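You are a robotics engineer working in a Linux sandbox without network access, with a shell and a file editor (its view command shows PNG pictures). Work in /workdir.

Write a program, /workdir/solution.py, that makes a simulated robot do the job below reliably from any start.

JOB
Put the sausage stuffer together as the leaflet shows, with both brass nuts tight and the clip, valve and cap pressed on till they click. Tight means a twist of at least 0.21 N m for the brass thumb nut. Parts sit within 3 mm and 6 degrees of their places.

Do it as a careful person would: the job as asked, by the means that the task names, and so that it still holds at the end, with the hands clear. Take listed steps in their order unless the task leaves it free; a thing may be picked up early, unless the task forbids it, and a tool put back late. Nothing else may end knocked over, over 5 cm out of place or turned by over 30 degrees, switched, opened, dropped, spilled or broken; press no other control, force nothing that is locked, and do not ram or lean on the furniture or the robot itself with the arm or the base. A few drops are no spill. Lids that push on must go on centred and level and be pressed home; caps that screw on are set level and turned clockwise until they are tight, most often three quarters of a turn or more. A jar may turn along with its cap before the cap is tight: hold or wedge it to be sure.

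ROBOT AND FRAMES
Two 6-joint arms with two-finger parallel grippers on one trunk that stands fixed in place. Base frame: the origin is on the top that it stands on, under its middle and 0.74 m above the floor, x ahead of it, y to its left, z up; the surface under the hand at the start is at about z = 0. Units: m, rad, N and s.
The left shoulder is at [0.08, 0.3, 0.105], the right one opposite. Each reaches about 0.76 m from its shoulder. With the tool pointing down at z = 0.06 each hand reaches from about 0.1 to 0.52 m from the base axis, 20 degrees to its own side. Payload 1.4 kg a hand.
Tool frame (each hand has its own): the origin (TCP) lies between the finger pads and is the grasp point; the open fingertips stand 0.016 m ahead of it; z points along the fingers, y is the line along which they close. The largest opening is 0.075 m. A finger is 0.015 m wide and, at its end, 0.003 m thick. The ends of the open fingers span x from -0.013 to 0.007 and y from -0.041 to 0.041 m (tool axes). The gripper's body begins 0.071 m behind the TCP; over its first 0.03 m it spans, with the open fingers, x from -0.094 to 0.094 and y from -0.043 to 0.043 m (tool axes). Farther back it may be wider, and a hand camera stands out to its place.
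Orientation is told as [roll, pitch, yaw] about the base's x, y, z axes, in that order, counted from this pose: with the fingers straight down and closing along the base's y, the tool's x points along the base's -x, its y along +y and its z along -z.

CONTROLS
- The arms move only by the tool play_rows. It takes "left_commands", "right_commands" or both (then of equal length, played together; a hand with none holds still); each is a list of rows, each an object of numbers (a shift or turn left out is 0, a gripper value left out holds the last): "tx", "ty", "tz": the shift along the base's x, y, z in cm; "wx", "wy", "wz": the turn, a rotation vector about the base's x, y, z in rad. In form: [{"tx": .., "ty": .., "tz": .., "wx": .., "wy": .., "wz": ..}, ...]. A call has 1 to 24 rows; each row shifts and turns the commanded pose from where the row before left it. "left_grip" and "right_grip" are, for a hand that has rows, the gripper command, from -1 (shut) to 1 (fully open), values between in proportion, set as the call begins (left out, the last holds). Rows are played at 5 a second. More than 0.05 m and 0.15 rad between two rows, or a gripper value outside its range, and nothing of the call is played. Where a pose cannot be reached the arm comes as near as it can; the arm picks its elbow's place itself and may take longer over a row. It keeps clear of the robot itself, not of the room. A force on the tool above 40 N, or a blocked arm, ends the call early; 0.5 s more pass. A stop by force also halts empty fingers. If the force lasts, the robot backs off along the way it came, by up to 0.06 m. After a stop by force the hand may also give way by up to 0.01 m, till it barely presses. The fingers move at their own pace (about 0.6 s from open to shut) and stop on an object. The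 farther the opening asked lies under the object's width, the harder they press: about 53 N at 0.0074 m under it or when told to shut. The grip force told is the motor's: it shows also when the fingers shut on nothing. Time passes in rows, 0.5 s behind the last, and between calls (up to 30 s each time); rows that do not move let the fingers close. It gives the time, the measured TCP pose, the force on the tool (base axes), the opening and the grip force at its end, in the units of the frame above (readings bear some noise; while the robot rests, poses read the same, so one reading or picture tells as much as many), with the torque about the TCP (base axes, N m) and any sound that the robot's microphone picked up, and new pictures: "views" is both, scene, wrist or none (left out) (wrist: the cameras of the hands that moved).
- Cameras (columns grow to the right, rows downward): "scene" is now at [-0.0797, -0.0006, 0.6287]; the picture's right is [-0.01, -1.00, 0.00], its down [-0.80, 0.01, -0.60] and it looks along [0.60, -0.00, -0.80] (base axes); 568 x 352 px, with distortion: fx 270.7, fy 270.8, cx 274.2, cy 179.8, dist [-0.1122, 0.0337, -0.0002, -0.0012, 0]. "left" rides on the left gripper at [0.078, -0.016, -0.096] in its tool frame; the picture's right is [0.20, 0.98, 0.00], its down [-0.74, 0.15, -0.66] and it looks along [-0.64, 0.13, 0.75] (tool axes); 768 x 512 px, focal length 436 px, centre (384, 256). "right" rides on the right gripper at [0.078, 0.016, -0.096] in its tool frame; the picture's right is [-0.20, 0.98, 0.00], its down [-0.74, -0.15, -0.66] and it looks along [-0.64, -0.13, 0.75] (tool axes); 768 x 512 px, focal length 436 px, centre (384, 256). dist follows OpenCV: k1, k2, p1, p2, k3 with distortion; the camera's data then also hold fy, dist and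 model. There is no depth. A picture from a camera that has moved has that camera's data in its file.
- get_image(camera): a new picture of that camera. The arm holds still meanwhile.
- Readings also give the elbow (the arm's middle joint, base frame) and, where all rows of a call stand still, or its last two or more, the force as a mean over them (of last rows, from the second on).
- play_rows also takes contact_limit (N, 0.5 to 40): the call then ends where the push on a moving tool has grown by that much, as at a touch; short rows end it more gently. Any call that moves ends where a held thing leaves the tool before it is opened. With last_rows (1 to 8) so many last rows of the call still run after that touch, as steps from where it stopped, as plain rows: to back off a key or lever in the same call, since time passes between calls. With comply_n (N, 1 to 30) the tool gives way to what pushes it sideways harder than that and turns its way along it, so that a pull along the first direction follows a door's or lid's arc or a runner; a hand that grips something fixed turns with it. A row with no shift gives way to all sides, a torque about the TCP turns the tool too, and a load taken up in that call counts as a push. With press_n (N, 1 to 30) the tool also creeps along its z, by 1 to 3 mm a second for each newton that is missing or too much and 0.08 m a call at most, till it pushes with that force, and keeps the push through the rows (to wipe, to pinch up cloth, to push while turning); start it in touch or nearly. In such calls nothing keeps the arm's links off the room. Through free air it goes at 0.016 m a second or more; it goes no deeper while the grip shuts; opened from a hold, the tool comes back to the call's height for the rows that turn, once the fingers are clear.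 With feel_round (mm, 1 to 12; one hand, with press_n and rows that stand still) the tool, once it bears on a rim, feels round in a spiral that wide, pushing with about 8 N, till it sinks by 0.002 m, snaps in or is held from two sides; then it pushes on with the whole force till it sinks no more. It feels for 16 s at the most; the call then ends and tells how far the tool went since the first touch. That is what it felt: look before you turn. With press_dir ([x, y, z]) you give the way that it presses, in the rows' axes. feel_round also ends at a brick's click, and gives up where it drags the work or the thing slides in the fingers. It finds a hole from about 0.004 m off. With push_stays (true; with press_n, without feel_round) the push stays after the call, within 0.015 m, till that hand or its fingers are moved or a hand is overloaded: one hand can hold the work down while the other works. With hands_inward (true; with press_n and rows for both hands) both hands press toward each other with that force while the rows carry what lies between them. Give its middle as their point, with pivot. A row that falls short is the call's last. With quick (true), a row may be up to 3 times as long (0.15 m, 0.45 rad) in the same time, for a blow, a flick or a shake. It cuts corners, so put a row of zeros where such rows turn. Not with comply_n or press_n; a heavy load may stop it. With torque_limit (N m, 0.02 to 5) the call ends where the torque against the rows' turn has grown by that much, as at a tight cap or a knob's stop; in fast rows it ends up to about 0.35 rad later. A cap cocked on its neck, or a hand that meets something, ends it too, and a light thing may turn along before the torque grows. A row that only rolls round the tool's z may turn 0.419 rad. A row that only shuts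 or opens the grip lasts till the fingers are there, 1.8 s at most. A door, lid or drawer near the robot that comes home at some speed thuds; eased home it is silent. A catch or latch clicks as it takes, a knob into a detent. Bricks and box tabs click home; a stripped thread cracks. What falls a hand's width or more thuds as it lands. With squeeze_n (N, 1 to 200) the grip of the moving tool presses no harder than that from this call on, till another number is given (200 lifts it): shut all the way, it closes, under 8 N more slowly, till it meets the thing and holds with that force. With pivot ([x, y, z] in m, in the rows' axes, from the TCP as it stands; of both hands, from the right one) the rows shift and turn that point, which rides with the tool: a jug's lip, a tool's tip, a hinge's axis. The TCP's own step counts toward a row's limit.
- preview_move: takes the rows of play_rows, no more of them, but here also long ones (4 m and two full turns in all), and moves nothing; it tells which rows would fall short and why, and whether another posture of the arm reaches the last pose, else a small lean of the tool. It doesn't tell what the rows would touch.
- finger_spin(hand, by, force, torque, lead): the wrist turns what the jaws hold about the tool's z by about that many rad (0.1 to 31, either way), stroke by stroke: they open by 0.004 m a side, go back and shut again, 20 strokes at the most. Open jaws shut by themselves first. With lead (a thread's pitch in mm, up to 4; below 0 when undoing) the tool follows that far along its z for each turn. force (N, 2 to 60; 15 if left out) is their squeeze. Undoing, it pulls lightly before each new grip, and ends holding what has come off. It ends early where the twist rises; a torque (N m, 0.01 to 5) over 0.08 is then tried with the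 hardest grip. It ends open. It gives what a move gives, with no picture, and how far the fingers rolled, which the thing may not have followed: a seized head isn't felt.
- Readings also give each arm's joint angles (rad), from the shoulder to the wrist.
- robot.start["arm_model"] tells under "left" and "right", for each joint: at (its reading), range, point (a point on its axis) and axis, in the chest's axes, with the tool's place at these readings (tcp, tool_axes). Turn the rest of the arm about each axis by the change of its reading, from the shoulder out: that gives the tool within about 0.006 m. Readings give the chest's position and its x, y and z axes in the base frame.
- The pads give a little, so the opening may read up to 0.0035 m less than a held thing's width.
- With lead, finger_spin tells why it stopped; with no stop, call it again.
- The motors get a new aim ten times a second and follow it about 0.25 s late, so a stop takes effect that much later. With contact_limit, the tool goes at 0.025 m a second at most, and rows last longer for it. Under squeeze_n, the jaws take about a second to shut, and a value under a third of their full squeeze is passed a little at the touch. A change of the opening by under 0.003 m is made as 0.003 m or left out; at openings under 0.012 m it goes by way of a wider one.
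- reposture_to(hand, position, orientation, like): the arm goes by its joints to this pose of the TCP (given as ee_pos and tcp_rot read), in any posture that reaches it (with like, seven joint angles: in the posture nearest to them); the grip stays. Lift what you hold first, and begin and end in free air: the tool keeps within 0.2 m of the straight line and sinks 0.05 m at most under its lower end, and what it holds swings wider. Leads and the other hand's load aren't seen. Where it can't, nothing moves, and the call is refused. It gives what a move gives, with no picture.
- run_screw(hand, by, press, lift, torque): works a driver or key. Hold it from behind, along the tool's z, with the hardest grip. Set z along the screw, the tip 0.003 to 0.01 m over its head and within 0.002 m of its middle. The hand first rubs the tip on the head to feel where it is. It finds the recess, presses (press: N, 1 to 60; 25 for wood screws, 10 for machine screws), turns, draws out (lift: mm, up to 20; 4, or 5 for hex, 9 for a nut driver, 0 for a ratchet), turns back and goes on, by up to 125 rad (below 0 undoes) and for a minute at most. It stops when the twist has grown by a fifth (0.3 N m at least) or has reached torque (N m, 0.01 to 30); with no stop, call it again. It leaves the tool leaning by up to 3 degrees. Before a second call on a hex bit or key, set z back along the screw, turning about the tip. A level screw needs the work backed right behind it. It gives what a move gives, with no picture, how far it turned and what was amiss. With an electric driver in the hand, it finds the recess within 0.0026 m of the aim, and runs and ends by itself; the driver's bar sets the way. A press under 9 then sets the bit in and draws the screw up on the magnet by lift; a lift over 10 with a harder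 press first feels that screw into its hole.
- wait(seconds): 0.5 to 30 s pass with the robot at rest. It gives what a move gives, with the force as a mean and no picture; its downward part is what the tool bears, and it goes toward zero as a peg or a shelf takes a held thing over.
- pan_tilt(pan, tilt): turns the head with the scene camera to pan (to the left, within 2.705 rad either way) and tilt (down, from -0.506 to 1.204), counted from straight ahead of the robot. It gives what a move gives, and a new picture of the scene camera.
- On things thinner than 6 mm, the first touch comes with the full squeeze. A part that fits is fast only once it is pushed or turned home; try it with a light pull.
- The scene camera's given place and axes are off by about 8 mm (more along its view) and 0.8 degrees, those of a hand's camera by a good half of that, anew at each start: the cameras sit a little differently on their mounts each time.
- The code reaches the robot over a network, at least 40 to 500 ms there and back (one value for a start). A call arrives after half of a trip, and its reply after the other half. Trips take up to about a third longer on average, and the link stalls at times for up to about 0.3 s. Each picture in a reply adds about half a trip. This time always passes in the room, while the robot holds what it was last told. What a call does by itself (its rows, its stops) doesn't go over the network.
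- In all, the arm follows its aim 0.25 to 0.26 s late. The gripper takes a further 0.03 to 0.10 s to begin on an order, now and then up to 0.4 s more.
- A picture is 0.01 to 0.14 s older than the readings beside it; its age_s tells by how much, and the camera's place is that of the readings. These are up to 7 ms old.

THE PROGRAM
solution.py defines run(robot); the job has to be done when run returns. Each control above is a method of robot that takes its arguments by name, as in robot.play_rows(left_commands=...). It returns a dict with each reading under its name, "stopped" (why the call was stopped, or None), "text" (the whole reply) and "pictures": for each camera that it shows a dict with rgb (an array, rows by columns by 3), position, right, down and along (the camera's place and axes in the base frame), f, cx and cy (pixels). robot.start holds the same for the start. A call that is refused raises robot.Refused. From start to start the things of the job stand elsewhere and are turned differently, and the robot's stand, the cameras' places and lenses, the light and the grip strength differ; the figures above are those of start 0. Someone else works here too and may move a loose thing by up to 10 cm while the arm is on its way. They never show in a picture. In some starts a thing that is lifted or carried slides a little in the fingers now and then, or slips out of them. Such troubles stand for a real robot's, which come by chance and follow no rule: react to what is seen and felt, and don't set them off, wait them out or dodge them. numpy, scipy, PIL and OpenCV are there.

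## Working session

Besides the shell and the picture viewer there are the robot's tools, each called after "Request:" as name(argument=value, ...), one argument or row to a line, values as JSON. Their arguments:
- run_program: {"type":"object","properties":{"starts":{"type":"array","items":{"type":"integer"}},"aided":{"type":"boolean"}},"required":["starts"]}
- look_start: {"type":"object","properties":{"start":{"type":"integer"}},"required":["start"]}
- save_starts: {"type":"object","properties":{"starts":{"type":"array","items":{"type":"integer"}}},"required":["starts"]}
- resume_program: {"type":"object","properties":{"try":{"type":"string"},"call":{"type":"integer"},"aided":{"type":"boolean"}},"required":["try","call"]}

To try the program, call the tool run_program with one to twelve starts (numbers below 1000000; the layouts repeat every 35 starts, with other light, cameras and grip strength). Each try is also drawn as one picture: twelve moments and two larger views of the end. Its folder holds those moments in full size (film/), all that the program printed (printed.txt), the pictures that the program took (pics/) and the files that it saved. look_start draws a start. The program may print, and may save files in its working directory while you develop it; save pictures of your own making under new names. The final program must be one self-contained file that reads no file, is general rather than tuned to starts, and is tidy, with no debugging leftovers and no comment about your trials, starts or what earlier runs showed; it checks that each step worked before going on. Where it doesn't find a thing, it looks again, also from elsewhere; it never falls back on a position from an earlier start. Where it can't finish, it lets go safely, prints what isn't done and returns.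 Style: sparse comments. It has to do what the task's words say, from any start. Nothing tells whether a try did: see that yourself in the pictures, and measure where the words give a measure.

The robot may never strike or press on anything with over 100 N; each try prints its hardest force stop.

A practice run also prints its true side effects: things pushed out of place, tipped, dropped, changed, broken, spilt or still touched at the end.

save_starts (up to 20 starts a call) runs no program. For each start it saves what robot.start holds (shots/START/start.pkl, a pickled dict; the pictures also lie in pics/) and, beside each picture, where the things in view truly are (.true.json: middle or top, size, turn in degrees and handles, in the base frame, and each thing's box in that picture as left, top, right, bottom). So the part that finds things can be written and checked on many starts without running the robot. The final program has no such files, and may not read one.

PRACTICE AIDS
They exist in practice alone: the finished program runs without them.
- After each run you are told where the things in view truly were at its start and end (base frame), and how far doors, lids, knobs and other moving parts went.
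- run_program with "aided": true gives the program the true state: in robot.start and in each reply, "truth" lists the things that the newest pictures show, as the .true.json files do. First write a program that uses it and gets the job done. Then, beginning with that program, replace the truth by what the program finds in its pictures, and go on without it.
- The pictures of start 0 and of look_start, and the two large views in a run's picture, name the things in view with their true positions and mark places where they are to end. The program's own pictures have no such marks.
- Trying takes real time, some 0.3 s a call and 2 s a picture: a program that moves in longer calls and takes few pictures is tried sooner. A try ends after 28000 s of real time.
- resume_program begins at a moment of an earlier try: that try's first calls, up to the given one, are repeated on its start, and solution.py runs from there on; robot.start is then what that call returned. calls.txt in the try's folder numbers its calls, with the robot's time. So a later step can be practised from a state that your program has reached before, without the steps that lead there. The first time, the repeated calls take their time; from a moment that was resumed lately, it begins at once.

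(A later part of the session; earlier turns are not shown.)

```bash
cd /workdir; cat src/a_geometry.py src/b_shapes.py
```

```text
"""Assembles the sausage stuffer: model-based vision, planned grasps and guarded insertions."""
import collections
import functools
import itertools

import cv2
import numpy as np
from scipy import ndimage
from scipy.sparse import csgraph
from scipy.spatial import cKDTree

MM = 1e-3
DEG = np.pi / 180
EX, EY, EZ = np.eye(3)


# ---------------------------------------------------------------- poses

def norm(v):
    return np.linalg.norm(v, axis=-1)


def unit(v):
    v = np.asarray(v, float)
    return v / np.maximum(np.linalg.norm(v, axis=-1, keepdims=True), 1e-12)


def rot(w):
    return cv2.Rodrigues(np.asarray(w, float))[0]


def rotvec(R):
    w = np.array([R[2, 1] - R[1, 2], R[0, 2] - R[2, 0], R[1, 0] - R[0, 1]]) / 2
    angle = np.arctan2(norm(w), (np.trace(R) - 1) / 2)
    return unit(w) * angle if angle < 3 else cv2.Rodrigues(np.array(R))[0].ravel()


def about_axis(k, angle):
    i, j = (k + 1) % 3, (k + 2) % 3
    R = np.zeros(np.shape(angle) + (3, 3))
    R[..., k, k] = 1
    R[..., i, i] = R[..., j, j] = np.cos(angle)
    R[..., j, i] = np.sin(angle)
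    R[..., i, j] = -R[..., j, i]
    return R


rx, ry, rz = (functools.partial(about_axis, k) for k in range(3))


def pose(p=(0, 0, 0), R=np.eye(3)):
    T = np.zeros(np.broadcast_shapes(np.shape(p)[:-1], np.shape(R)[:-2]) + (4, 4))
    T[..., :3, :3], T[..., :3, 3], T[..., 3, 3] = R, p, 1
    return T


def inv(T):
    return np.linalg.inv(T)


def apply(T, points):
    return np.asarray(points) @ T[:3, :3].T + T[:3, 3]


def shifted(T, d):
    return pose(T[..., :3, 3] + d, T[..., :3, :3])


def turned(T, w, about):
    R = rot(w)
    return pose(about + R @ (T[:3, 3] - about), R @ T[:3, :3])


def skew(v):
    return np.array([[0, -v[2], v[1]], [v[2], 0, -v[0]], [-v[1], v[0], 0]])


def arc_factor(w):
    angle, W = max(norm(w), 1e-4), skew(w)
    return np.eye(3) + (1 - np.cos(angle)) / angle ** 2 * W + (angle - np.sin(angle)) / angle ** 3 * W @ W


def nudge(twist):
    return pose(arc_factor(twist[3:]) @ twist[:3], rot(twist[3:]))


def twist_between(A, B):
    """The twist, in A's axes, for which A @ nudge(twist) is B."""
    D = inv(A) @ B
    w = rotvec(D[:3, :3])
    return np.r_[np.linalg.solve(arc_factor(w), D[:3, 3]), w]


def blend(A, B, t):
    R = rot(t * rotvec(B[:3, :3] @ A[:3, :3].T)) @ A[:3, :3]
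    return pose(A[:3, 3] + t * (B[:3, 3] - A[:3, 3]), R)


def line(A, B, step, turn=0.08):
    """Poses from just after A up to B."""
    count = max(norm(B[:3, 3] - A[:3, 3]) / step, norm(twist_between(A, B)[3:]) / turn, 1)
    return [blend(A, B, t) for t in np.linspace(0, 1, int(np.ceil(count)) + 1)[1:]]


def spread(shift, turn):
    """Covariance of a twist from deviations in mm and degrees."""
    return np.diag(np.r_[np.broadcast_to(shift, 3) * MM, np.broadcast_to(turn, 3) * DEG] ** 2)


def adjoint(T):
    A = np.zeros((6, 6))
    A[:3, :3] = A[3:, 3:] = T[:3, :3]
    A[:3, 3:] = skew(T[:3, 3]) @ T[:3, :3]
    return A


def swing(a, b):
    """The shortest turn, as a rotation vector, that takes direction a to b."""
    w = np.cross(a, b)
    return unit(w) * np.arctan2(norm(w), np.dot(a, b))


def wrap(a):
    return (a + np.pi) % (2 * np.pi) - np.pi


# ---------------------------------------------------------------- meshes

def filleted(corners, steps=4):
    """Turns (x, y[, radius]) corners into a polyline with arcs."""
    out = []
    for i, c in enumerate(corners):
        p = np.array(c[:2], float)
        if len(c) < 3:
            out.append(p)
            continue
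        a, b = (unit(np.array(corners[k % len(corners)][:2]) - p) for k in (i - 1, i + 1))
        half = np.arccos(a @ b) / 2
        centre = p + unit(a + b) * c[2] / np.sin(half)
        u, v = (p + d * c[2] / np.tan(half) - centre for d in (a, b))
        out += [centre + c[2] * unit(u + (v - u) * t) for t in np.linspace(0, 1, steps + 1)]
    return np.array(out)


def lathe(profile, at=(0, 0, 0), R=np.eye(3), n=36):
    """A turned solid; the (r, z) profile runs out along the foot and up the outside."""
    a = np.arange(n) * 2 * np.pi / n
    rings = [np.c_[r * np.cos(a), r * np.sin(a), np.full(n, z)] for r, z in filleted(profile)]
    return np.array(rings) @ R.T + at


def slab(width, depth, corner, profile, at=(0, 0, 0), R=np.eye(3)):
    """A rounded rectangle swept along an (inset, z) profile; an inset of 99 closes it."""
    rings = []
    for inset, z in filleted(profile):
        w, d = max(width / 2 - inset, 1e-3), max(depth / 2 - inset, 1e-3)
        r = np.clip(corner - inset, 1e-4, min(w, d) / 2)
        loop = filleted([(w, -d, r), (w, d, r), (-w, d, r), (-w, -d, r)])
        rings.append(np.c_[loop, np.full(len(loop), z)])
    return np.array(rings) @ R.T + at


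def prism(outline, z0, z1, at=(0, 0, 0), R=np.eye(3)):
    loop = filleted(outline)
    middle = np.tile(loop.mean(0), (len(loop), 1))
    rings = [np.c_[xy, np.full(len(loop), z)] for xy, z in ((middle, z0), (loop, z0), (loop, z1), (middle, z1))]
    return np.array(rings) @ R.T + at


def box(x0, x1, y0, y1, z0, z1):
    (x0, x1), (y0, y1) = sorted((x0, x1)), sorted((y0, y1))
    return prism([(x1, y0), (x1, y1), (x0, y1), (x0, y0)], z0, z1)


class Mesh:
    """Quads and edges of some lofts, given in mm as (colour, rings) pairs."""

    def __init__(self, lofts):
        quads, normals, ends, sides, colours = [], [], [], [], []
        for colour, G in lofts:
            G = G * MM
            H = np.roll(G, -1, 1)
            N = unit(np.cross(H[1:] - G[:-1], G[1:] - H[:-1]))
            quads.append(np.stack([G[:-1], H[:-1], H[1:], G[1:]], 2).reshape(-1, 4, 3))
            normals.append(N.reshape(-1, 3))
            colours += [colour] * len(normals[-1])
            rim = np.concatenate([np.zeros_like(N[:1]), N, np.zeros_like(N[:1])])
            for a, b, m, n in ((G, H, rim[:-1], rim[1:]), (G[:-1], G[1:], np.roll(N, 1, 1), N)):
                ends.append(np.stack([a, b], 2).reshape(-1, 2, 3))
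                sides.append(np.stack([m, n], 2).reshape(-1, 2, 3))
        self.quads, self.normals = np.concatenate(quads), np.concatenate(normals)
        self.ends, self.sides = np.concatenate(ends), np.concatenate(sides)
        self.colours = np.array(colours)
        self.area = norm(np.cross(self.quads[:, 2] - self.quads[:, 0], self.quads[:, 3] - self.quads[:, 1])) / 2
        self.real = norm(self.ends[:, 1] - self.ends[:, 0]) > 0.05 * MM
        self.crease = (self.sides[:, 0] * self.sides[:, 1]).sum(1) < np.cos(33 * DEG)
        self.vertices = np.unique(self.quads.reshape(-1, 3).round(5), axis=0)
        self.centre = (self.vertices.min(0) + self.vertices.max(0)) / 2
        self.radius = norm(self.vertices - self.centre).max()

    def surface(self, step):
        """Evenly spread surface points with their normals and colours."""
        q = self.quads
        nu = np.ceil(np.maximum(norm(q[:, 1] - q[:, 0]), norm(q[:, 2] - q[:, 3])) / step * 1.5).astype(int)
        nv = np.ceil(np.maximum(norm(q[:, 3] - q[:, 0]), norm(q[:, 2] - q[:, 1])) / step * 1.5).astype(int)
        count = nu * nv * (self.area > 1e-9)
        face = np.repeat(np.arange(len(q)), count)
        k = np.arange(len(face)) - np.repeat(np.cumsum(count) - count, count)
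        u, v = ((k % nu[face] + 0.5) / nu[face])[:, None], ((k // nu[face] + 0.5) / nv[face])[:, None]
        p = (q[face, 0] * (1 - u) + q[face, 1] * u) * (1 - v) + (q[face, 3] * (1 - u) + q[face, 2] * u) * v
        cells = np.c_[np.floor(p / step), np.round(0.7 * self.normals[face])].astype(int)
        keep = np.unique(cells, axis=0, return_index=True)[1]
        return p[keep], self.normals[face[keep]], self.colours[face[keep]]

    def outline(self, eye):
        """Edges that show as lines from a point in the mesh's own frame."""
        facing = (self.sides * (eye - self.ends[:, :1])).sum(2) > 0
        contour = facing[:, 0] != facing[:, 1]
        return np.flatnonzero(self.real & (contour | (self.crease & facing.any(1))))

    def first_hit(self, T, rays):
        """Depth at which camera rays (z = 1) meet the mesh, posed at T in the camera's frame."""
        depth = np.full(len(rays), np.inf)
        centre = apply(T, self.centre)
        near = np.flatnonzero(norm(np.cross(unit(rays), centre)) < self.radius)
        if not len(near):
            return depth
        eye = inv(T)[:3, 3]
        offset = (self.normals * (self.quads[:, 0] - eye)).sum(1)
        front = (offset < 0) & (self.area > 1e-9)
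        q = self.quads[front] - eye
        walls = np.cross(np.roll(q, -1, 1), q).astype(np.float32)
        d = rays[near] @ T[:3, :3]
        inside = np.ones((len(d), len(q)), bool)
        for k in range(4):
            inside &= d.astype(np.float32) @ walls[:, k].T >= -1e-11
        i, j = np.nonzero(inside)
        t = offset[front][j] / np.minimum((d[i] * self.normals[front][j]).sum(1), -1e-9)
        np.minimum.at(depth, near[i], t)
        return depth


# ---------------------------------------------------------------- parts

RED, STEEL, MEAT, WHITE, BLUE, BRASS, BLACK, WOOD, PAPER, TABLE, HOLE = range(11)
FRONT = rx(np.pi / 2)
UPRIGHT, ON_SIDE, UPSIDE_DOWN = np.eye(3), rx(np.pi / 2), rx(np.pi)
ALL_ROUND = rz(np.arange(24) * 15 * DEG)
HALF_TURN = rz(np.array([0, np.pi]))
VENT = np.array([24.4, 0, 18])


class Shape:
    """A part's looks and bulk, the turns that leave it alike, how it can lie and where it can be pinched."""

    def __init__(self, lofts, alike=(UPRIGHT,), rests=(UPRIGHT,), sites=(), lean=180):
        self.mesh = Mesh(lofts)
        self.alike, self.round, self.sites, self.lean = pose(R=np.array(alike)), len(alike) > 4, sites, lean
        self.rests = [pose(-(self.mesh.vertices @ R[2]).min() * EZ, R) for R in rests]
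        self.cell = np.clip(self.mesh.radius / 30, 2.5 * MM, 6 * MM)
        skin = self.mesh.surface(self.cell / 2.5)[0]
        self.tree, self.corner = cKDTree(skin), skin.min(0) - 0.08
        empty = np.ones(np.ceil((skin.max(0) + 0.08 - self.corner) / self.cell).astype(int), bool)
        empty[tuple(((skin - self.corner) / self.cell).astype(int).T)] = False
        self.field = (ndimage.distance_transform_edt(empty) * self.cell).astype(np.float32)
        self.cloud = self.mesh.surface(np.clip(self.mesh.radius / 10, 3 * MM, 8 * MM))[0]
        self.patches = self.mesh.surface(self.mesh.radius / 12)

    def distance(self, points):
        cells = np.clip(((points - self.corner) / self.cell).astype(int), 0, np.array(self.field.shape) - 1)
        d = self.field[cells[..., 0], cells[..., 1], cells[..., 2]]
        near = d < 2.1 * self.cell
        d[near] = self.tree.query(points[near])[0]
        return d


def frame_shape():
    ring = [[(r * np.cos(a), r * np.sin(a), z) for r, z in ((39.7, 14), (39.7, 25.8), (46, 25.8), (46, 14))]
            for a in np.linspace(-54.6, 234.6, 56) * DEG]
    rim = [[(x * (37.1 + out), y * (26.3 + out) - 115, z) for x, y in ((1, -1), (1, 1), (-1, 1), (-1, -1))]
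           for out, z in ((3.3, 14), (3.3, 17.2), (0, 17.2), (0, 14))]
    post = [(12, 14), (12, 17.8), (9, 20.1), (9, 144), (3.7, 144), (3.7, 170), (2.5, 171.3), (0, 171.3)]
    lofts = [(RED, slab(179.7, 209.6, 4.1, [(120, 1.4), (0, 1.4, 4.2), (0, 14, 4.2), (120, 14)], at=(0, -45, 0))),
             (RED, np.array(ring)), (RED, np.array(rim))]
    for s in (-1, 1):
        lofts += [(RED, box(s * 23.5, s * 29.8, -51.7, -34.3, 14, 27.4)), (STEEL, lathe(post, at=(s * 70, 0, 0)))]
    return Shape(lofts)


def barrel_shape():
    lofts = [(STEEL, lathe([(0, 0), (39.5, 0), (39.5, 95), (37.3, 95), (37.3, 71)], n=72)),
             (MEAT, lathe([(37.3, 71), (0, 71)], n=72)),
             (STEEL, box(-22, 22, -45.4, -33, 1.5, 38.9)), (STEEL, box(-22, 22, -53.4, -45.4, 1.5, 3.5))]
    for s in (-1, 1):
        lofts += [(STEEL, box(s * 18, s * 22.1, -53.4, -45.4, 3.5, 39)),
                  (STEEL, box(s * 13.5, s * 18, -53.4, -50.6, 3.5, 37))]
    return Shape(lofts, sites=[(R @ (38.4, 0, 85), R @ EX, 2.2, 0) for R in ALL_ROUND], lean=40)


def horn_shape():
    flange = prism([(16.9 * x, 16.9 * y, 4.5) for x, y in ((1, -1), (1, 1), (-1, 1), (-1, -1))], 0, 4, R=FRONT)
    tube = lathe([(12.6, 4), (8.05, 32.5), (6.6, 86), (5.4, 86), (5.4, 60)], R=FRONT)
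    return Shape([(WHITE, flange), (WHITE, tube)], ry(np.arange(4) * np.pi / 2), (rx(7.2 * DEG), rx(-np.pi / 2)),
                 [((0, -24, 0), EX, 21, 0), ((0, -33, 0), EX, 18.5, 0.3), ((0, -44, 0), EX, 16, 0.8)])


def clip_shape():
    lofts = [(BLACK, slab(52, 14.6, 1.9, [(99, 8.9), (0, 8.9), (0, 17.7, 1.9), (99, 17.7)]))]
    lofts += [(BLACK, box(s * 22.7, s * 26, -7.15, 7.15, 0, 8.9)) for s in (-1, 1)]
    return Shape(lofts, HALF_TURN, (UPRIGHT, ON_SIDE, UPSIDE_DOWN), [((0, 0, 11), EX, 52, 0)])


def piston_shape():
    return Shape([(WHITE, lathe([(0, 0), (36, 0, 1.5), (36, 6)], n=64)), (BLUE, lathe([(36, 6), (36, 11)], n=64)),
                  (WHITE, lathe([(36, 11), (36, 18, 1), (11, 18)], n=64)),
                  (WHITE, lathe([(11, 18), (11, 36), (4.9, 36), (4.9, 18)])),
                  (HOLE, lathe([(3.05, 0), (3.05, -18)], at=VENT, n=20))],
                 sites=[((0, 0, 28), R @ EX, 22, 0) for R in ALL_ROUND[:12]], lean=50)


def yoke_shape():
    lofts = [(RED, box(-86, 86, -15.9, 15.9, 0.3, 9.7)), (RED, box(-19.8, 33.8, -21.9, 21.9, 10, 45)),
             (STEEL, lathe([(9, 22), (9, 43.9), (0, 43.9)], at=(16, 0, 28.2), R=FRONT)),
             (STEEL, box(11.4, 20.6, -67.9, -43.9, 23.6, 32.8))]
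    lofts += [(HOLE, lathe([(r, z), (r, 0)], at=(x, 0, 0), n=24))
              for x, r, z in ((-70, 4.9, 9.7), (70, 4.9, 9.7), (0, 6.5, 45))]
    return Shape(lofts, sites=[((7, -3, 33), EX, 53.6, 0), ((-7, 0, 35), EY, 43.8, 0.4)], lean=50)


def crank_shape():
    socket = [[(5.3 * x, y, 5.3 * z) for x, z in ((1, -1), (1, 1), (-1, 1), (-1, -1))] for y in (0, -21.8)]
    grip = [(0, 19.6), (6, 19.6), (9.8, 25), (10.2, 60), (6, 64.4), (0, 64.4)]
    return Shape([(STEEL, lathe([(0, 0), (10.9, 0), (10.9, 21.8), (0, 21.8)], R=FRONT)), (HOLE, np.array(socket)),
                  (STEEL, box(8, 77, -19.6, -15.5, -6.5, 6.5)), (BLACK, lathe(grip, at=(70, 0, 0), R=FRONT))],
                 rests=(UPRIGHT, ry(np.pi)),
                 sites=[((x, -17.6, 0), EY, 4.2, cost) for x, cost in ((30, 0), (40, 0.3))]
                 + [((70, -40, 0), EX, 20, 2)])


def rod_shape():
    profile = [(0, 0), (4.4, 0), (4.4, 20), (5.7, 24), (5.7, 114), (6, 115), (6, 129, 1), (0, 129)]
    return Shape([(STEEL, lathe(profile, n=20))], ALL_ROUND, (ON_SIDE,), [((0, 0, 119), EX, 12, 0)])


def board_shape():
    return Shape([(WOOD, slab(270, 70, 2, [(150, 0), (0, 0), (0, 10, 1.5), (150, 10)])),
                  (WOOD, lathe([(15.9, 10), (15.9, 34), (5, 34), (5, 10)], at=(-105, 0, 0))),
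                  (WOOD, lathe([(8, 10), (8, 17), (3, 17), (3, 10)], at=(-55, 0, 0)))])


@functools.lru_cache()
def shapes():
    lying = (UPRIGHT, ON_SIDE, UPSIDE_DOWN)
    pan = [(99, 0), (0, 0, 1.5), (0, 14, 0.8), (2.4, 14, 0.8), (2.4, 2, 1.5), (99, 2)]
    valve = [(0, -4.8), (2.2, -4.8), (2.75, -3.8), (2.75, 0), (7, 0), (7, 15.6, 1.9), (0, 15.6)]
    nut = [(3.9, 0), (11, 0), (11, 5.1), (13.6, 5.1), (13.6, 15.6), (11.8, 18), (3.9, 18), (3.9, 0)]
    cap = [(6, 0), (11, 0), (11, 21, 5), (0, 21)]
    sheet = slab(420, 297, 1, [(250, -2), (0, -2), (0, 0), (250, 0)], at=rx(63 * DEG) @ (0, 148.5, 0), R=rx(63 * DEG))
    return dict(
        frame=frame_shape(), barrel=barrel_shape(), horn=horn_shape(), clip=clip_shape(), piston=piston_shape(),
        yoke=yoke_shape(), crank=crank_shape(), rod=rod_shape(), board=board_shape(), leaflet=Shape([(PAPER, sheet)]),
        pan=Shape([(STEEL, slab(72, 50, 5.5, pan))], HALF_TURN, sites=[((0, 0, 10), EY, 50, 0)], lean=50),
        valve=Shape([(BLUE, lathe(valve, n=24))], ALL_ROUND, lying[1:], [((0, 0, 9), EX, 14, 0)]),
        nut=Shape([(BRASS, lathe(nut))], ALL_ROUND, lying, [((0, 0, 11), EX, 27.4, 0)]),
        cap=Shape([(BLACK, lathe(cap))], ALL_ROUND, lying, [((0, 0, 10), EX, 22, 0)]))
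```

```bash
cd /workdir; cat src/d_arm.py src/e_filter.py src/g_motion.py src/h_world.py
```

```text
# ---------------------------------------------------------------- the arms' geometry

LOW = np.array([-2.583, -1.536, 0.035, -1.536, 0.035, -2.059])
HIGH = np.array([3.019, 2.059, 3.054, 1.536, 3.107, 2.059])
LINKS = np.array([[0.02, 0, 0], [0, 0, 0.264], [-0.06, 0, 0.245], [0, 0, 0.0741], [0, 0, 0], [0.044, 0, 0.1662]])
FULL_OPENING = 0.075
# Cross-sections of a finger: z, back and front x, inner and outer offset from the pad (mm)
FINGER = np.array([(-59, -65.8, 8.9, 2.3, 24.6), (-13.8, -27.4, 8.1, 0, 6.4), (11.5, -9.7, 7.6, 0, 2.2),
                   (14, -3.1, 7.1, -0.5, 1.8)])


def shoulder(side):
    return np.array([0.06, 0.3 * side, 0.105])


def chain(side, q):
    """The joints' points (the last is the TCP), their axes and the tool's pose."""
    turns = (rz(-side * q[..., 0]), ry(q[..., 1]), ry(q[..., 2]), ry(q[..., 3]),
             rx(-side * (q[..., 4] - np.pi / 2)), rz(-side * q[..., 5]))
    R, points, axes = np.eye(3), [shoulder(side) + 0 * q[..., :1]], []
    for turn, link, axis in zip(turns, LINKS, (-side * EZ, EY, EY, EY, -side * EX, -side * EZ)):
        R = R @ turn
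        axes.append(R @ axis)
        points.append(points[-1] + R @ link)
    return np.stack(points, -2), np.stack(axes, -2), pose(points[-1], R)


def forward(side, q):
    return chain(side, q)[2]


def inverse(side, T):
    """Joint angles for tool poses; NaN where out of reach."""
    w = T[..., :3, 3] - T[..., :3, :3] @ LINKS[5] - shoulder(side)
    heading = np.arctan2(w[..., 1], w[..., 0])
    M = rz(-heading) @ T[..., :3, :3]
    pitch = np.arctan2(M[..., 0, 2], M[..., 2, 2]) % (2 * np.pi)
    u = norm(w[..., :2]) - LINKS[0, 0] - LINKS[3, 2] * np.sin(pitch)
    v = w[..., 2] - LINKS[3, 2] * np.cos(pitch)
    upper, fore = norm(LINKS[1:3])
    cosine = (u * u + v * v - upper ** 2 - fore ** 2) / (2 * upper * fore)
    bend = np.arccos(np.where(abs(cosine) < 0.985, cosine, np.nan))
    lift = np.arctan2(u, v) - np.arctan2(fore * np.sin(bend), upper + fore * cosine)
    elbow = bend + np.arctan2(-LINKS[2, 0], LINKS[2, 2])
    return np.stack([-side * heading, lift, elbow, pitch - lift - elbow,
                     np.pi / 2 + side * np.arcsin(np.clip(M[..., 1, 2], -1, 1)),
                     -side * np.arctan2(M[..., 1, 0], M[..., 1, 1])], -1)


def gravity_torques(points, axes):
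    middles = (points[1:6] + points[2:7]) / 2
    moments = np.cross(middles[None] - points[:6, None], -9.81 * EZ) * np.array([1.47, 0.98, 0.47, 0.4, 0.6])[:, None]
    return (np.einsum('jkc,jc->jk', moments, axes) * np.triu(np.ones((6, 5)), -1)).sum(1)


def finger_lofts(opening, sections=FINGER):
    lofts = []
    for s in (-1, 1):
        pad = opening / MM / 2
        rings = [[(front, s * (pad + inner), z), (front, s * (pad + outer), z),
                  (back, s * (pad + 0.4 * inner + 0.6 * outer), z), (back, s * (pad + inner), z)][::s]
                 for z, back, front, inner, outer in sections]
        lofts.append((BLACK, np.array(rings + [[np.mean(rings[-1], 0)] * 4])))
    return lofts


HAND_BODY = [(BLACK, box(-70, 10, -62, 62, -77, -54)), (BLACK, box(-94, -15, -43, 43, -101, -71)),
             (BLACK, lathe([(0, -200), (32, -200), (32, -77), (0, -77)], at=(-44, 0, 0), n=12))]


@functools.lru_cache(200)
def hand_mesh(opening_mm):
    return Mesh(finger_lofts(opening_mm * MM) + HAND_BODY)


@functools.lru_cache(200)
def hand_balls(opening_mm):
    """Balls (centre, radius) that cover a hand and its camera; they are finest at the fingertips."""
    sections = np.r_[FINGER[:2], [(10, -13, 7.5, 0, 3.2), (16, -8, 7, 0, 3)]]
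    fingers = Mesh(finger_lofts(opening_mm * MM, sections))
    fine, coarse = fingers.surface(3.5 * MM)[0], fingers.surface(9 * MM)[0]
    groups = [(fine[fine[:, 2] > -0.012], 0), (coarse[coarse[:, 2] <= -0.012], 2 * MM),
              (Mesh(HAND_BODY).surface(20 * MM)[0], 7 * MM),
              ([(x, y, -0.1) for x in (0.02, 0.05, 0.078) for y in (-0.016, 0.016)], 20 * MM)]
    return np.concatenate([np.c_[p, np.full(len(p), r)] for p, r in groups])


def link_balls(side, q):
    points = chain(side, q)[0]
    forearm = points[..., 2, :] + (rz(-side * q[..., 0]) @ ry(q[..., 1] + q[..., 2]))[..., 0] * LINKS[2, 0]
    spans = ((points[..., 1, :], points[..., 2, :], 0.05), (forearm, points[..., 3, :], 0.042),
             (points[..., 3, :], points[..., 4, :], 0.042))
    return np.stack([np.concatenate([a + (b - a) * t, r + 0 * a[..., :1]], -1)
                     for a, b, r in spans for t in np.linspace(0, 1, 6)], -2)


def placed_balls(T, balls):
    centres = balls[:, :3] @ np.swapaxes(T[..., :3, :3], -1, -2) + T[..., None, :3, 3]
    return np.concatenate([centres, np.broadcast_to(balls[:, 3:], centres[..., :1].shape)], -1)


# ---------------------------------------------------------------- what is believed about the world

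STATES = 190


class Guess:
    """A pose, with the derivative of its twist by the errors that the filter tracks."""

    def __init__(self, T, J=None):
        self.T, self.J = T, np.zeros((6, STATES)) if J is None else J

    def __matmul__(self, other):
        other = other if isinstance(other, Guess) else Guess(other)
        return Guess(self.T @ other.T, adjoint(inv(other.T)) @ self.J + other.J)

    def inverse(self):
        return Guess(inv(self.T), -adjoint(self.T) @ self.J)


class Filter:
    """One Kalman filter over the arms' calibration and all poses."""

    def __init__(self):
        self.P, self.members, self.used = np.zeros((STATES, STATES)), [], 0

    def enrol(self, member, covariance):
        member.slot = slice(self.used, self.used + len(covariance))
        self.P[member.slot, member.slot] = covariance
        self.members.append(member)
        self.used = member.slot.stop

    def covariance(self, guess):
        return guess.J @ self.P @ guess.J.T

    def remap(self, slot, rows, noise):
        F = np.eye(STATES)
        F[slot] = rows
        self.P = F @ self.P @ F.T
        self.P[slot, slot] += noise

    def absorb(self, guess, information, pull):
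        """Takes in a measurement of a guess's twist, given in information form."""
        cross = self.P @ guess.J.T
        gain = cross @ inv(np.eye(6) + information @ guess.J @ cross)
        self.P -= gain @ information @ cross.T
        self.P = (self.P + self.P.T) / 2
        step = gain @ pull
        for member in self.members:
            member.correct(step[member.slot])

    def tie(self, guess, T, covariance):
        information = inv(covariance)
        self.absorb(guess, information, information @ twist_between(guess.T, T))


class Node:
    """An uncertain pose relative to a parent, or to the base frame."""

    def __init__(self, belief, T, covariance, parent=None):
        self.belief, self.local, self.parent = belief, T, parent
        belief.enrol(self, covariance)

    def correct(self, step):
        self.local = self.local @ nudge(step)

    def guess(self):
        own = Guess(self.local)
        own.J[:, self.slot] = np.eye(6)
        return self.parent.guess() @ own if self.parent else own

    @property
    def T(self):
        return self.parent.T @ self.local if self.parent else self.local

    def loosen(self, covariance):
        self.belief.P[self.slot, self.slot] += covariance

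    def put(self, guess, covariance, parent=None):
        relative = parent.guess().inverse() @ guess if parent else guess
        self.belief.remap(self.slot, relative.J, covariance)
        self.local, self.parent = relative.T, parent

    def rides_on(self, other):
        return self is other or (isinstance(self.parent, Node) and self.parent.rides_on(other)) or self.parent is other


class Calibration:
    """How an arm's true tool pose differs from its readings."""

    OFFSET, PLAY, SAG, BACKLASH, BUILD = slice(0, 6), slice(6, 12), slice(12, 18), slice(18, 24), slice(24, 36)
    PLAY_SIGMA = np.array([0.06, 0.07, 0.09, 0.12, 0.12, 0.15]) * DEG

    def __init__(self, belief, side, q):
        self.belief, self.side, self.q, self.slack, self.cached = belief, side, q, np.zeros(6), None
        self.values = np.r_[np.zeros(12), 0, 0.05, 0.3, 0.15, 0, 0, 0.08, 0.05, 0.03, 0.02, 0.07, 0.08, np.zeros(12)]
        self.values *= DEG
        belief.enrol(self, np.diag(np.r_[
            np.array([0.6, 0.6, 1.5, 2.2, 2.2, 2.2]) * DEG, self.PLAY_SIGMA,
            np.array([0, 0.05, 0.3, 0.25, 0.3, 0, 0.04, 0.04, 0.04, 0.04, 0.04, 0.04]) * DEG,
            np.array([3, 3, 2, 1.5, 1.5, 1.5, 1.5, 1.5]) * MM, np.array([0.3, 0.3, 0.4, 0.4]) * DEG] ** 2))

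    def correct(self, step):
        self.values += step
        self.cached = None

    def slack_at(self, q):
        return np.clip(self.slack + (q - self.q) / (0.1 * DEG), -1, 1)

    def moved_to(self, q):
        self.shake(np.exp(-abs(q - self.q) / 0.3 - norm(q - self.q) / 1.5))
        self.slack, self.q = self.slack_at(q), q

    def shake(self, kept):
        """Forgets part of the joints' play, which changes as they move or take a load."""
        slot = slice(self.slot.start + self.PLAY.start, self.slot.start + self.PLAY.stop)
        kept = np.broadcast_to(kept, 6)
        self.belief.remap(slot, np.eye(STATES)[slot] * kept[:, None], np.diag(self.PLAY_SIGMA ** 2 * (1 - kept ** 2)))
        self.values[self.PLAY] *= kept
        self.cached = None

    def evaluate(self, q):
        x, slack = self.values, self.slack_at(q)
        load = gravity_torques(*chain(self.side, q)[:2])
        points, axes, T = chain(self.side, q + x[self.OFFSET] + x[self.PLAY] + x[self.SAG] * load
                                - x[self.BACKLASH] * slack)
        shifts = [EX, EY, EZ, *unit(np.diff(points[1:4], axis=0)), *T[:3, :3].T]
        hinges = [*zip(points, axes), (points[0], EX), (points[0], EY), (points[5], T[:3, 0]), (points[5], T[:3, 1])]
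        twists = adjoint(inv(T)) @ np.array([np.r_[np.cross(p, a), a] for p, a in hinges]
                                            + [np.r_[d, 0, 0, 0] for d in shifts]).T
        joints, build = twists[:, :6], np.c_[twists[:, 10:], twists[:, 6:10]]
        guess = Guess(T @ nudge(build @ x[self.BUILD]))
        guess.J[:, self.slot] = np.c_[joints, joints, joints * load, -joints * slack, build]
        return guess

    def guess(self):
        self.cached = self.cached or self.evaluate(self.q)
        return self.cached

    @property
    def T(self):
        return self.guess().T

    def reading_for(self, T):
        wanted, q = inverse(self.side, T), self.q
        for _ in range(4):
            if np.isfinite(q).all():
                q = q + wanted - inverse(self.side, self.evaluate(q).T)
        return q

    def room(self, q):
        """How far true joint angles are from the nearest limit; -1 where there are none."""
        q = q - self.values[self.OFFSET]
        return np.nan_to_num(np.minimum(q - LOW, HIGH - q).min(-1), nan=-1.0)


# ---------------------------------------------------------------- moving an arm

TOOL_DOWN = np.diag([-1.0, 1, -1])
FRICTION = np.array([1.0, 2.0, 2.8, 8.5, 5.5, 6.0]) * 1e-3


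class Trouble(Exception):
    pass


class Arm:
    """Drives one soft arm so that its true tool, as calibrated, follows poses in the base frame."""

    def __init__(self, world, name, start):
        self.world, self.name, self.side = world, name, 1 if name == 'left' else -1
        self.calibration = Calibration(world.belief, self.side, inverse(self.side, self.told_pose(start)))
        self.read(start)
        mount = inv(self.told_pose(start)) @ Picture(start['pictures'][name]).told
        self.camera = Node(world.belief, mount, spread(4.5, 0.3), self.calibration)
        self.aim, self.bias, self.held, self.opening, self.table_tone = self.q, np.zeros(6), None, FULL_OPENING, None

    def told_pose(self, reply):
        roll, pitch, yaw = reply[self.name + '_tcp_rot']
        return pose(reply[self.name + '_ee_pos'], rz(yaw) @ ry(pitch) @ rx(roll) @ TOOL_DOWN)

    def read(self, reply):
        q = inverse(self.side, self.told_pose(reply))
        self.q = q if np.isfinite(q).all() else np.delete(reply[self.name + '_joint angles'], 2)
        self.calibration.moved_to(self.q)
        self.width = reply[self.name + '_width']
        self.force, self.torque = (np.array(reply[f'{self.name}_ft_{key}']) for key in ('force', 'torque'))

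    @property
    def T(self):
        return self.calibration.T

    @property
    def angles(self):
        return inverse(self.side, self.T)

    @property
    def gap_mm(self):
        return round(self.width / MM)

    def play(self, aims, **options):
        """Sends joint aims as rows; gives the reason if the robot stopped early."""
        poses = [forward(self.side, self.aim)]
        for q in aims:
            poses += line(poses[-1], forward(self.side, q), 0.048, 0.145)
        rows = [dict(zip(('tx', 'ty', 'tz', 'wx', 'wy', 'wz'),
                         np.r_[100 * (B[:3, 3] - A[:3, 3]), rotvec(B[:3, :3] @ A[:3, :3].T)].round(5).tolist()))
                for A, B in zip(poses, poses[1:])]
        for k in range(0, len(rows), 24):
            reply = self.world.call('play_rows', **{self.name + '_commands': rows[k:k + 24]}, **options)
            if reply['stopped']:
                self.aim = self.q + self.bias
                return reply['stopped']
        self.aim = aims[-1]
        return None

    def follow(self, poses, **options):
        """Moves through free air, leading each joint by its friction and learning its lasting error."""
        aims, start, last = [], self.q, self.q
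        lead = np.clip(self.aim - self.q - self.bias, -1.3 * FRICTION, 1.3 * FRICTION)
        for T in poses:
            q = self.calibration.reading_for(T)
            if not np.isfinite(q).all():
                raise Trouble('a pose is out of reach')
            lead = lead + (FRICTION * np.sign(q - last) - lead) * np.minimum(abs(q - last) / (0.4 * FRICTION), 1)
            aims.append(np.clip(q + self.bias + lead, LOW + 0.005, HIGH - 0.005))
            last = q
        stopped = self.play(aims, **options)
        if not stopped:
            lag = self.aim - self.q
            self.bias += 0.7 * (lag - lead - self.bias) * (abs(self.q - start) > 3 * FRICTION)
            self.bias = np.clip(self.bias, lag - 1.3 * FRICTION, lag + 1.3 * FRICTION)
        return stopped

    def glide(self, goal, step=0.012, **options):
        return self.follow(line(self.T, goal, step), **options)

    def miss(self, goal, point):
        return apply(goal, point) - apply(self.T, point)

    def settle(self, goal, point=np.zeros(3), within=0.7 * MM, tries=4):
        for _ in range(tries):
            if norm(self.miss(goal, point)) < within and norm(twist_between(self.T, goal)[3:]) < 0.8 * DEG:
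                break
            self.glide(goal)

    def push(self, shift, turn=np.zeros(3), about=np.zeros(3), **options):
        """Shifts and turns the aim alone, as is needed in touch."""
        target = inverse(self.side, shifted(turned(self.T, turn, about), shift))
        if not np.isfinite(target).all():
            raise Trouble('a pose is out of reach')
        return self.play([self.aim + target - self.angles], **options)

    def relax(self):
        """Takes the aim back to where the arm is, so that it no longer presses."""
        self.play([self.q + self.bias])

    def grip(self, opening, squeeze=200):
        self.opening = opening
        self.play([self.aim], squeeze_n=squeeze, **{self.name + '_grip': 2 * opening / FULL_OPENING - 1})


# ---------------------------------------------------------------- the scene

KINDS = ('frame', 'leaflet', 'board', 'barrel', 'yoke', 'piston', 'crank', 'pan', 'horn', 'clip', 'rod', 'cap',
         'nut', 'nut', 'valve')
LEAST_SUPPORT = dict(rod=0.3, barrel=0.38, pan=0.38, crank=0.38, nut=0.38, leaflet=0.35)
FAR = 0.06


class Body(Node):
    def __init__(self, belief, kind):
        super().__init__(belief, np.eye(4), spread(1, 1))
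        self.kind, self.shape, self.known, self.fitted = kind, shapes()[kind], False, False

    @property
    def middle(self):
        return apply(self.T, self.shape.mesh.centre)

    def upright_spread(self, shift, turn):
        """A twist covariance from deviations along and about the base's axes, at the body's middle."""
        A = adjoint(inv(self.T) @ pose(self.middle))
        return A @ spread(shift, turn) @ A.T

    def set_down(self, T, shift, turn):
        self.put(Guess(T), 0)
        self.loosen(self.upright_spread(shift, turn))
        self.known = True


class World:
    def __init__(self, robot):
        self.robot, self.belief, self.heard = robot, Filter(), []
        self.arms = [Arm(self, name, robot.start) for name in ('left', 'right')]
        self.head = Node(self.belief, np.eye(4), spread(8, 0.8))
        self.bodies = [Body(self.belief, kind) for kind in KINDS]

    def __getitem__(self, kind):
        return self.bodies[KINDS.index(kind)]

    def other(self, arm):
        return self.arms[arm is self.arms[0]]

    def call(self, control, **arguments):
        try:
            reply = getattr(self.robot, control)(**arguments)
        except self.robot.Refused as refusal:
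            raise Trouble(f'{control} was refused: {refusal}')
        for arm in self.arms:
            arm.read(reply)
        self.heard += [text for text in reply['text'].lower().splitlines() if 'sound' in text or 'heard' in text]
        return reply

    def blockers(self, camera, but=None):
        """The meshes that may hide things from a camera, posed in its frame."""
        items = [(hand_mesh(arm.gap_mm), arm.T) for arm in self.arms]
        items += [(body.shape.mesh, body.T) for body in self.bodies if body.known and body is not but]
        view = inv(camera)
        return [(mesh, view @ T) for mesh, T in items]

    def find_mount(self, arm, data):
        """Finds where a hand's camera sits, from the fingers that it shows."""
        picture = Picture(data)
        arm.table_tone = picture.table_tone
        fingers = Shape(finger_lofts(arm.width, np.r_[[0.7 * FINGER[0] + 0.3 * FINGER[1]], FINGER[1:]]))
        guess = arm.camera.guess().inverse() @ arm.calibration.guess()
        seen = sight(picture, fingers, guess.T, self.belief.covariance(guess), [])
        if seen and seen.support > 0.3:
            self.belief.absorb(guess, seen.information, seen.pull)

    def picture(self, arm):
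        picture = Picture(self.call('get_image', camera=arm.name)['pictures'][arm.name], arm.table_tone)
        if not arm.held:
            picture.blank(picture.silhouette(hand_mesh(arm.gap_mm), inv(arm.camera.local)))
        return picture

    def measure(self, picture, camera, body, slack=0, least_length=40):
        """Fits a body in a picture and takes the result in. None if out of view, else whether it was there."""
        guess = camera.guess().inverse() @ body.guess()
        seen = sight(picture, body.shape, guess.T, self.belief.covariance(guess) + slack, self.blockers(camera.T, body))
        if seen is None or 0 < seen.length < least_length:
            return None
        if seen.support < LEAST_SUPPORT.get(body.kind, 0.42) or seen.colour < 0.2 or seen.surprise > 28:
            return False
        body.loosen(slack)
        self.belief.absorb(guess, seen.information, seen.pull)
        return True

    def look(self, arm, *focus):
        """Takes a picture, updates all that it shows and gives the bodies that were found."""
        picture, found = self.picture(arm), set()
        for held in (a.held for a in self.arms if a.held):
            held.loosen(spread(0.2, 0.25))
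        for body in self.bodies:
            if not body.known:
                continue
            there = self.measure(picture, arm.camera, body, least_length=40 if body in focus else 120)
            if there is False and body in focus:
                there = self.measure(picture, arm.camera, body, self.slack(body))
            if there:
                found.add(body)
        self.latest = picture, arm.camera
        return found

    def slack(self, body):
        """How far a body may have shifted unnoticed."""
        if body.parent is None:
            return body.upright_spread((6, 6, 0.3), (0.5, 0.5, 6))
        return body.upright_spread(3, 8 if isinstance(body.parent, Calibration) else 4)

    def clearance(self, arm, tools, opening, load=None, ignore=(), floor=0.0):
        """The least gap that an arm, its hand and its load leave at each tool pose, up to FAR."""
        balls = hand_balls(round(opening / MM))
        if load is not None:
            balls = np.r_[balls, np.c_[load, np.full(len(load), 1.5 * MM)]]
        hand = placed_balls(tools, balls)
        links = link_balls(arm.side, np.nan_to_num(inverse(arm.side, tools)))
        balls = np.concatenate([hand, links[:, 2:]], 1)
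        centres, radii = balls[..., :3], balls[..., 3]
        gap = np.minimum((centres[..., 2] - radii).min(1) - floor, FAR)
        gap = np.minimum(gap, (norm(centres[..., :2] - (-0.05, 0)) - radii).min(1) - 0.07)
        own = hand[..., :3] - shoulder(arm.side)
        own[..., 2] = np.maximum(own[..., 2] - 0.03, 0)
        gap = np.minimum(gap, (norm(own) - hand[..., 3]).min(1) - 0.065)
        other = self.other(arm)
        for theirs in (link_balls(other.side, other.angles), placed_balls(other.T, hand_balls(other.gap_mm))):
            near = (abs(centres - theirs[:, :3].mean(0)) < np.ptp(theirs[:, :3], axis=0) + 0.12).all(-1)
            d, k = cKDTree(theirs[:, :3]).query(centres[near], distance_upper_bound=0.14)
            np.minimum.at(gap, np.nonzero(near)[0], d - radii[near] - np.r_[theirs[:, 3], 0][k] - 0.015)
        for body in self.bodies:
            if body.known and body not in ignore and body.parent is not arm.calibration:
                near = norm(centres - body.middle) - radii < body.shape.mesh.radius + 0.03
                d = body.shape.distance(apply(inv(body.T), centres[near])) - radii[near]
                np.minimum.at(gap, np.nonzero(near)[0], d - (0.004 if body.kind == 'leaflet' else 0))
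        return gap
```

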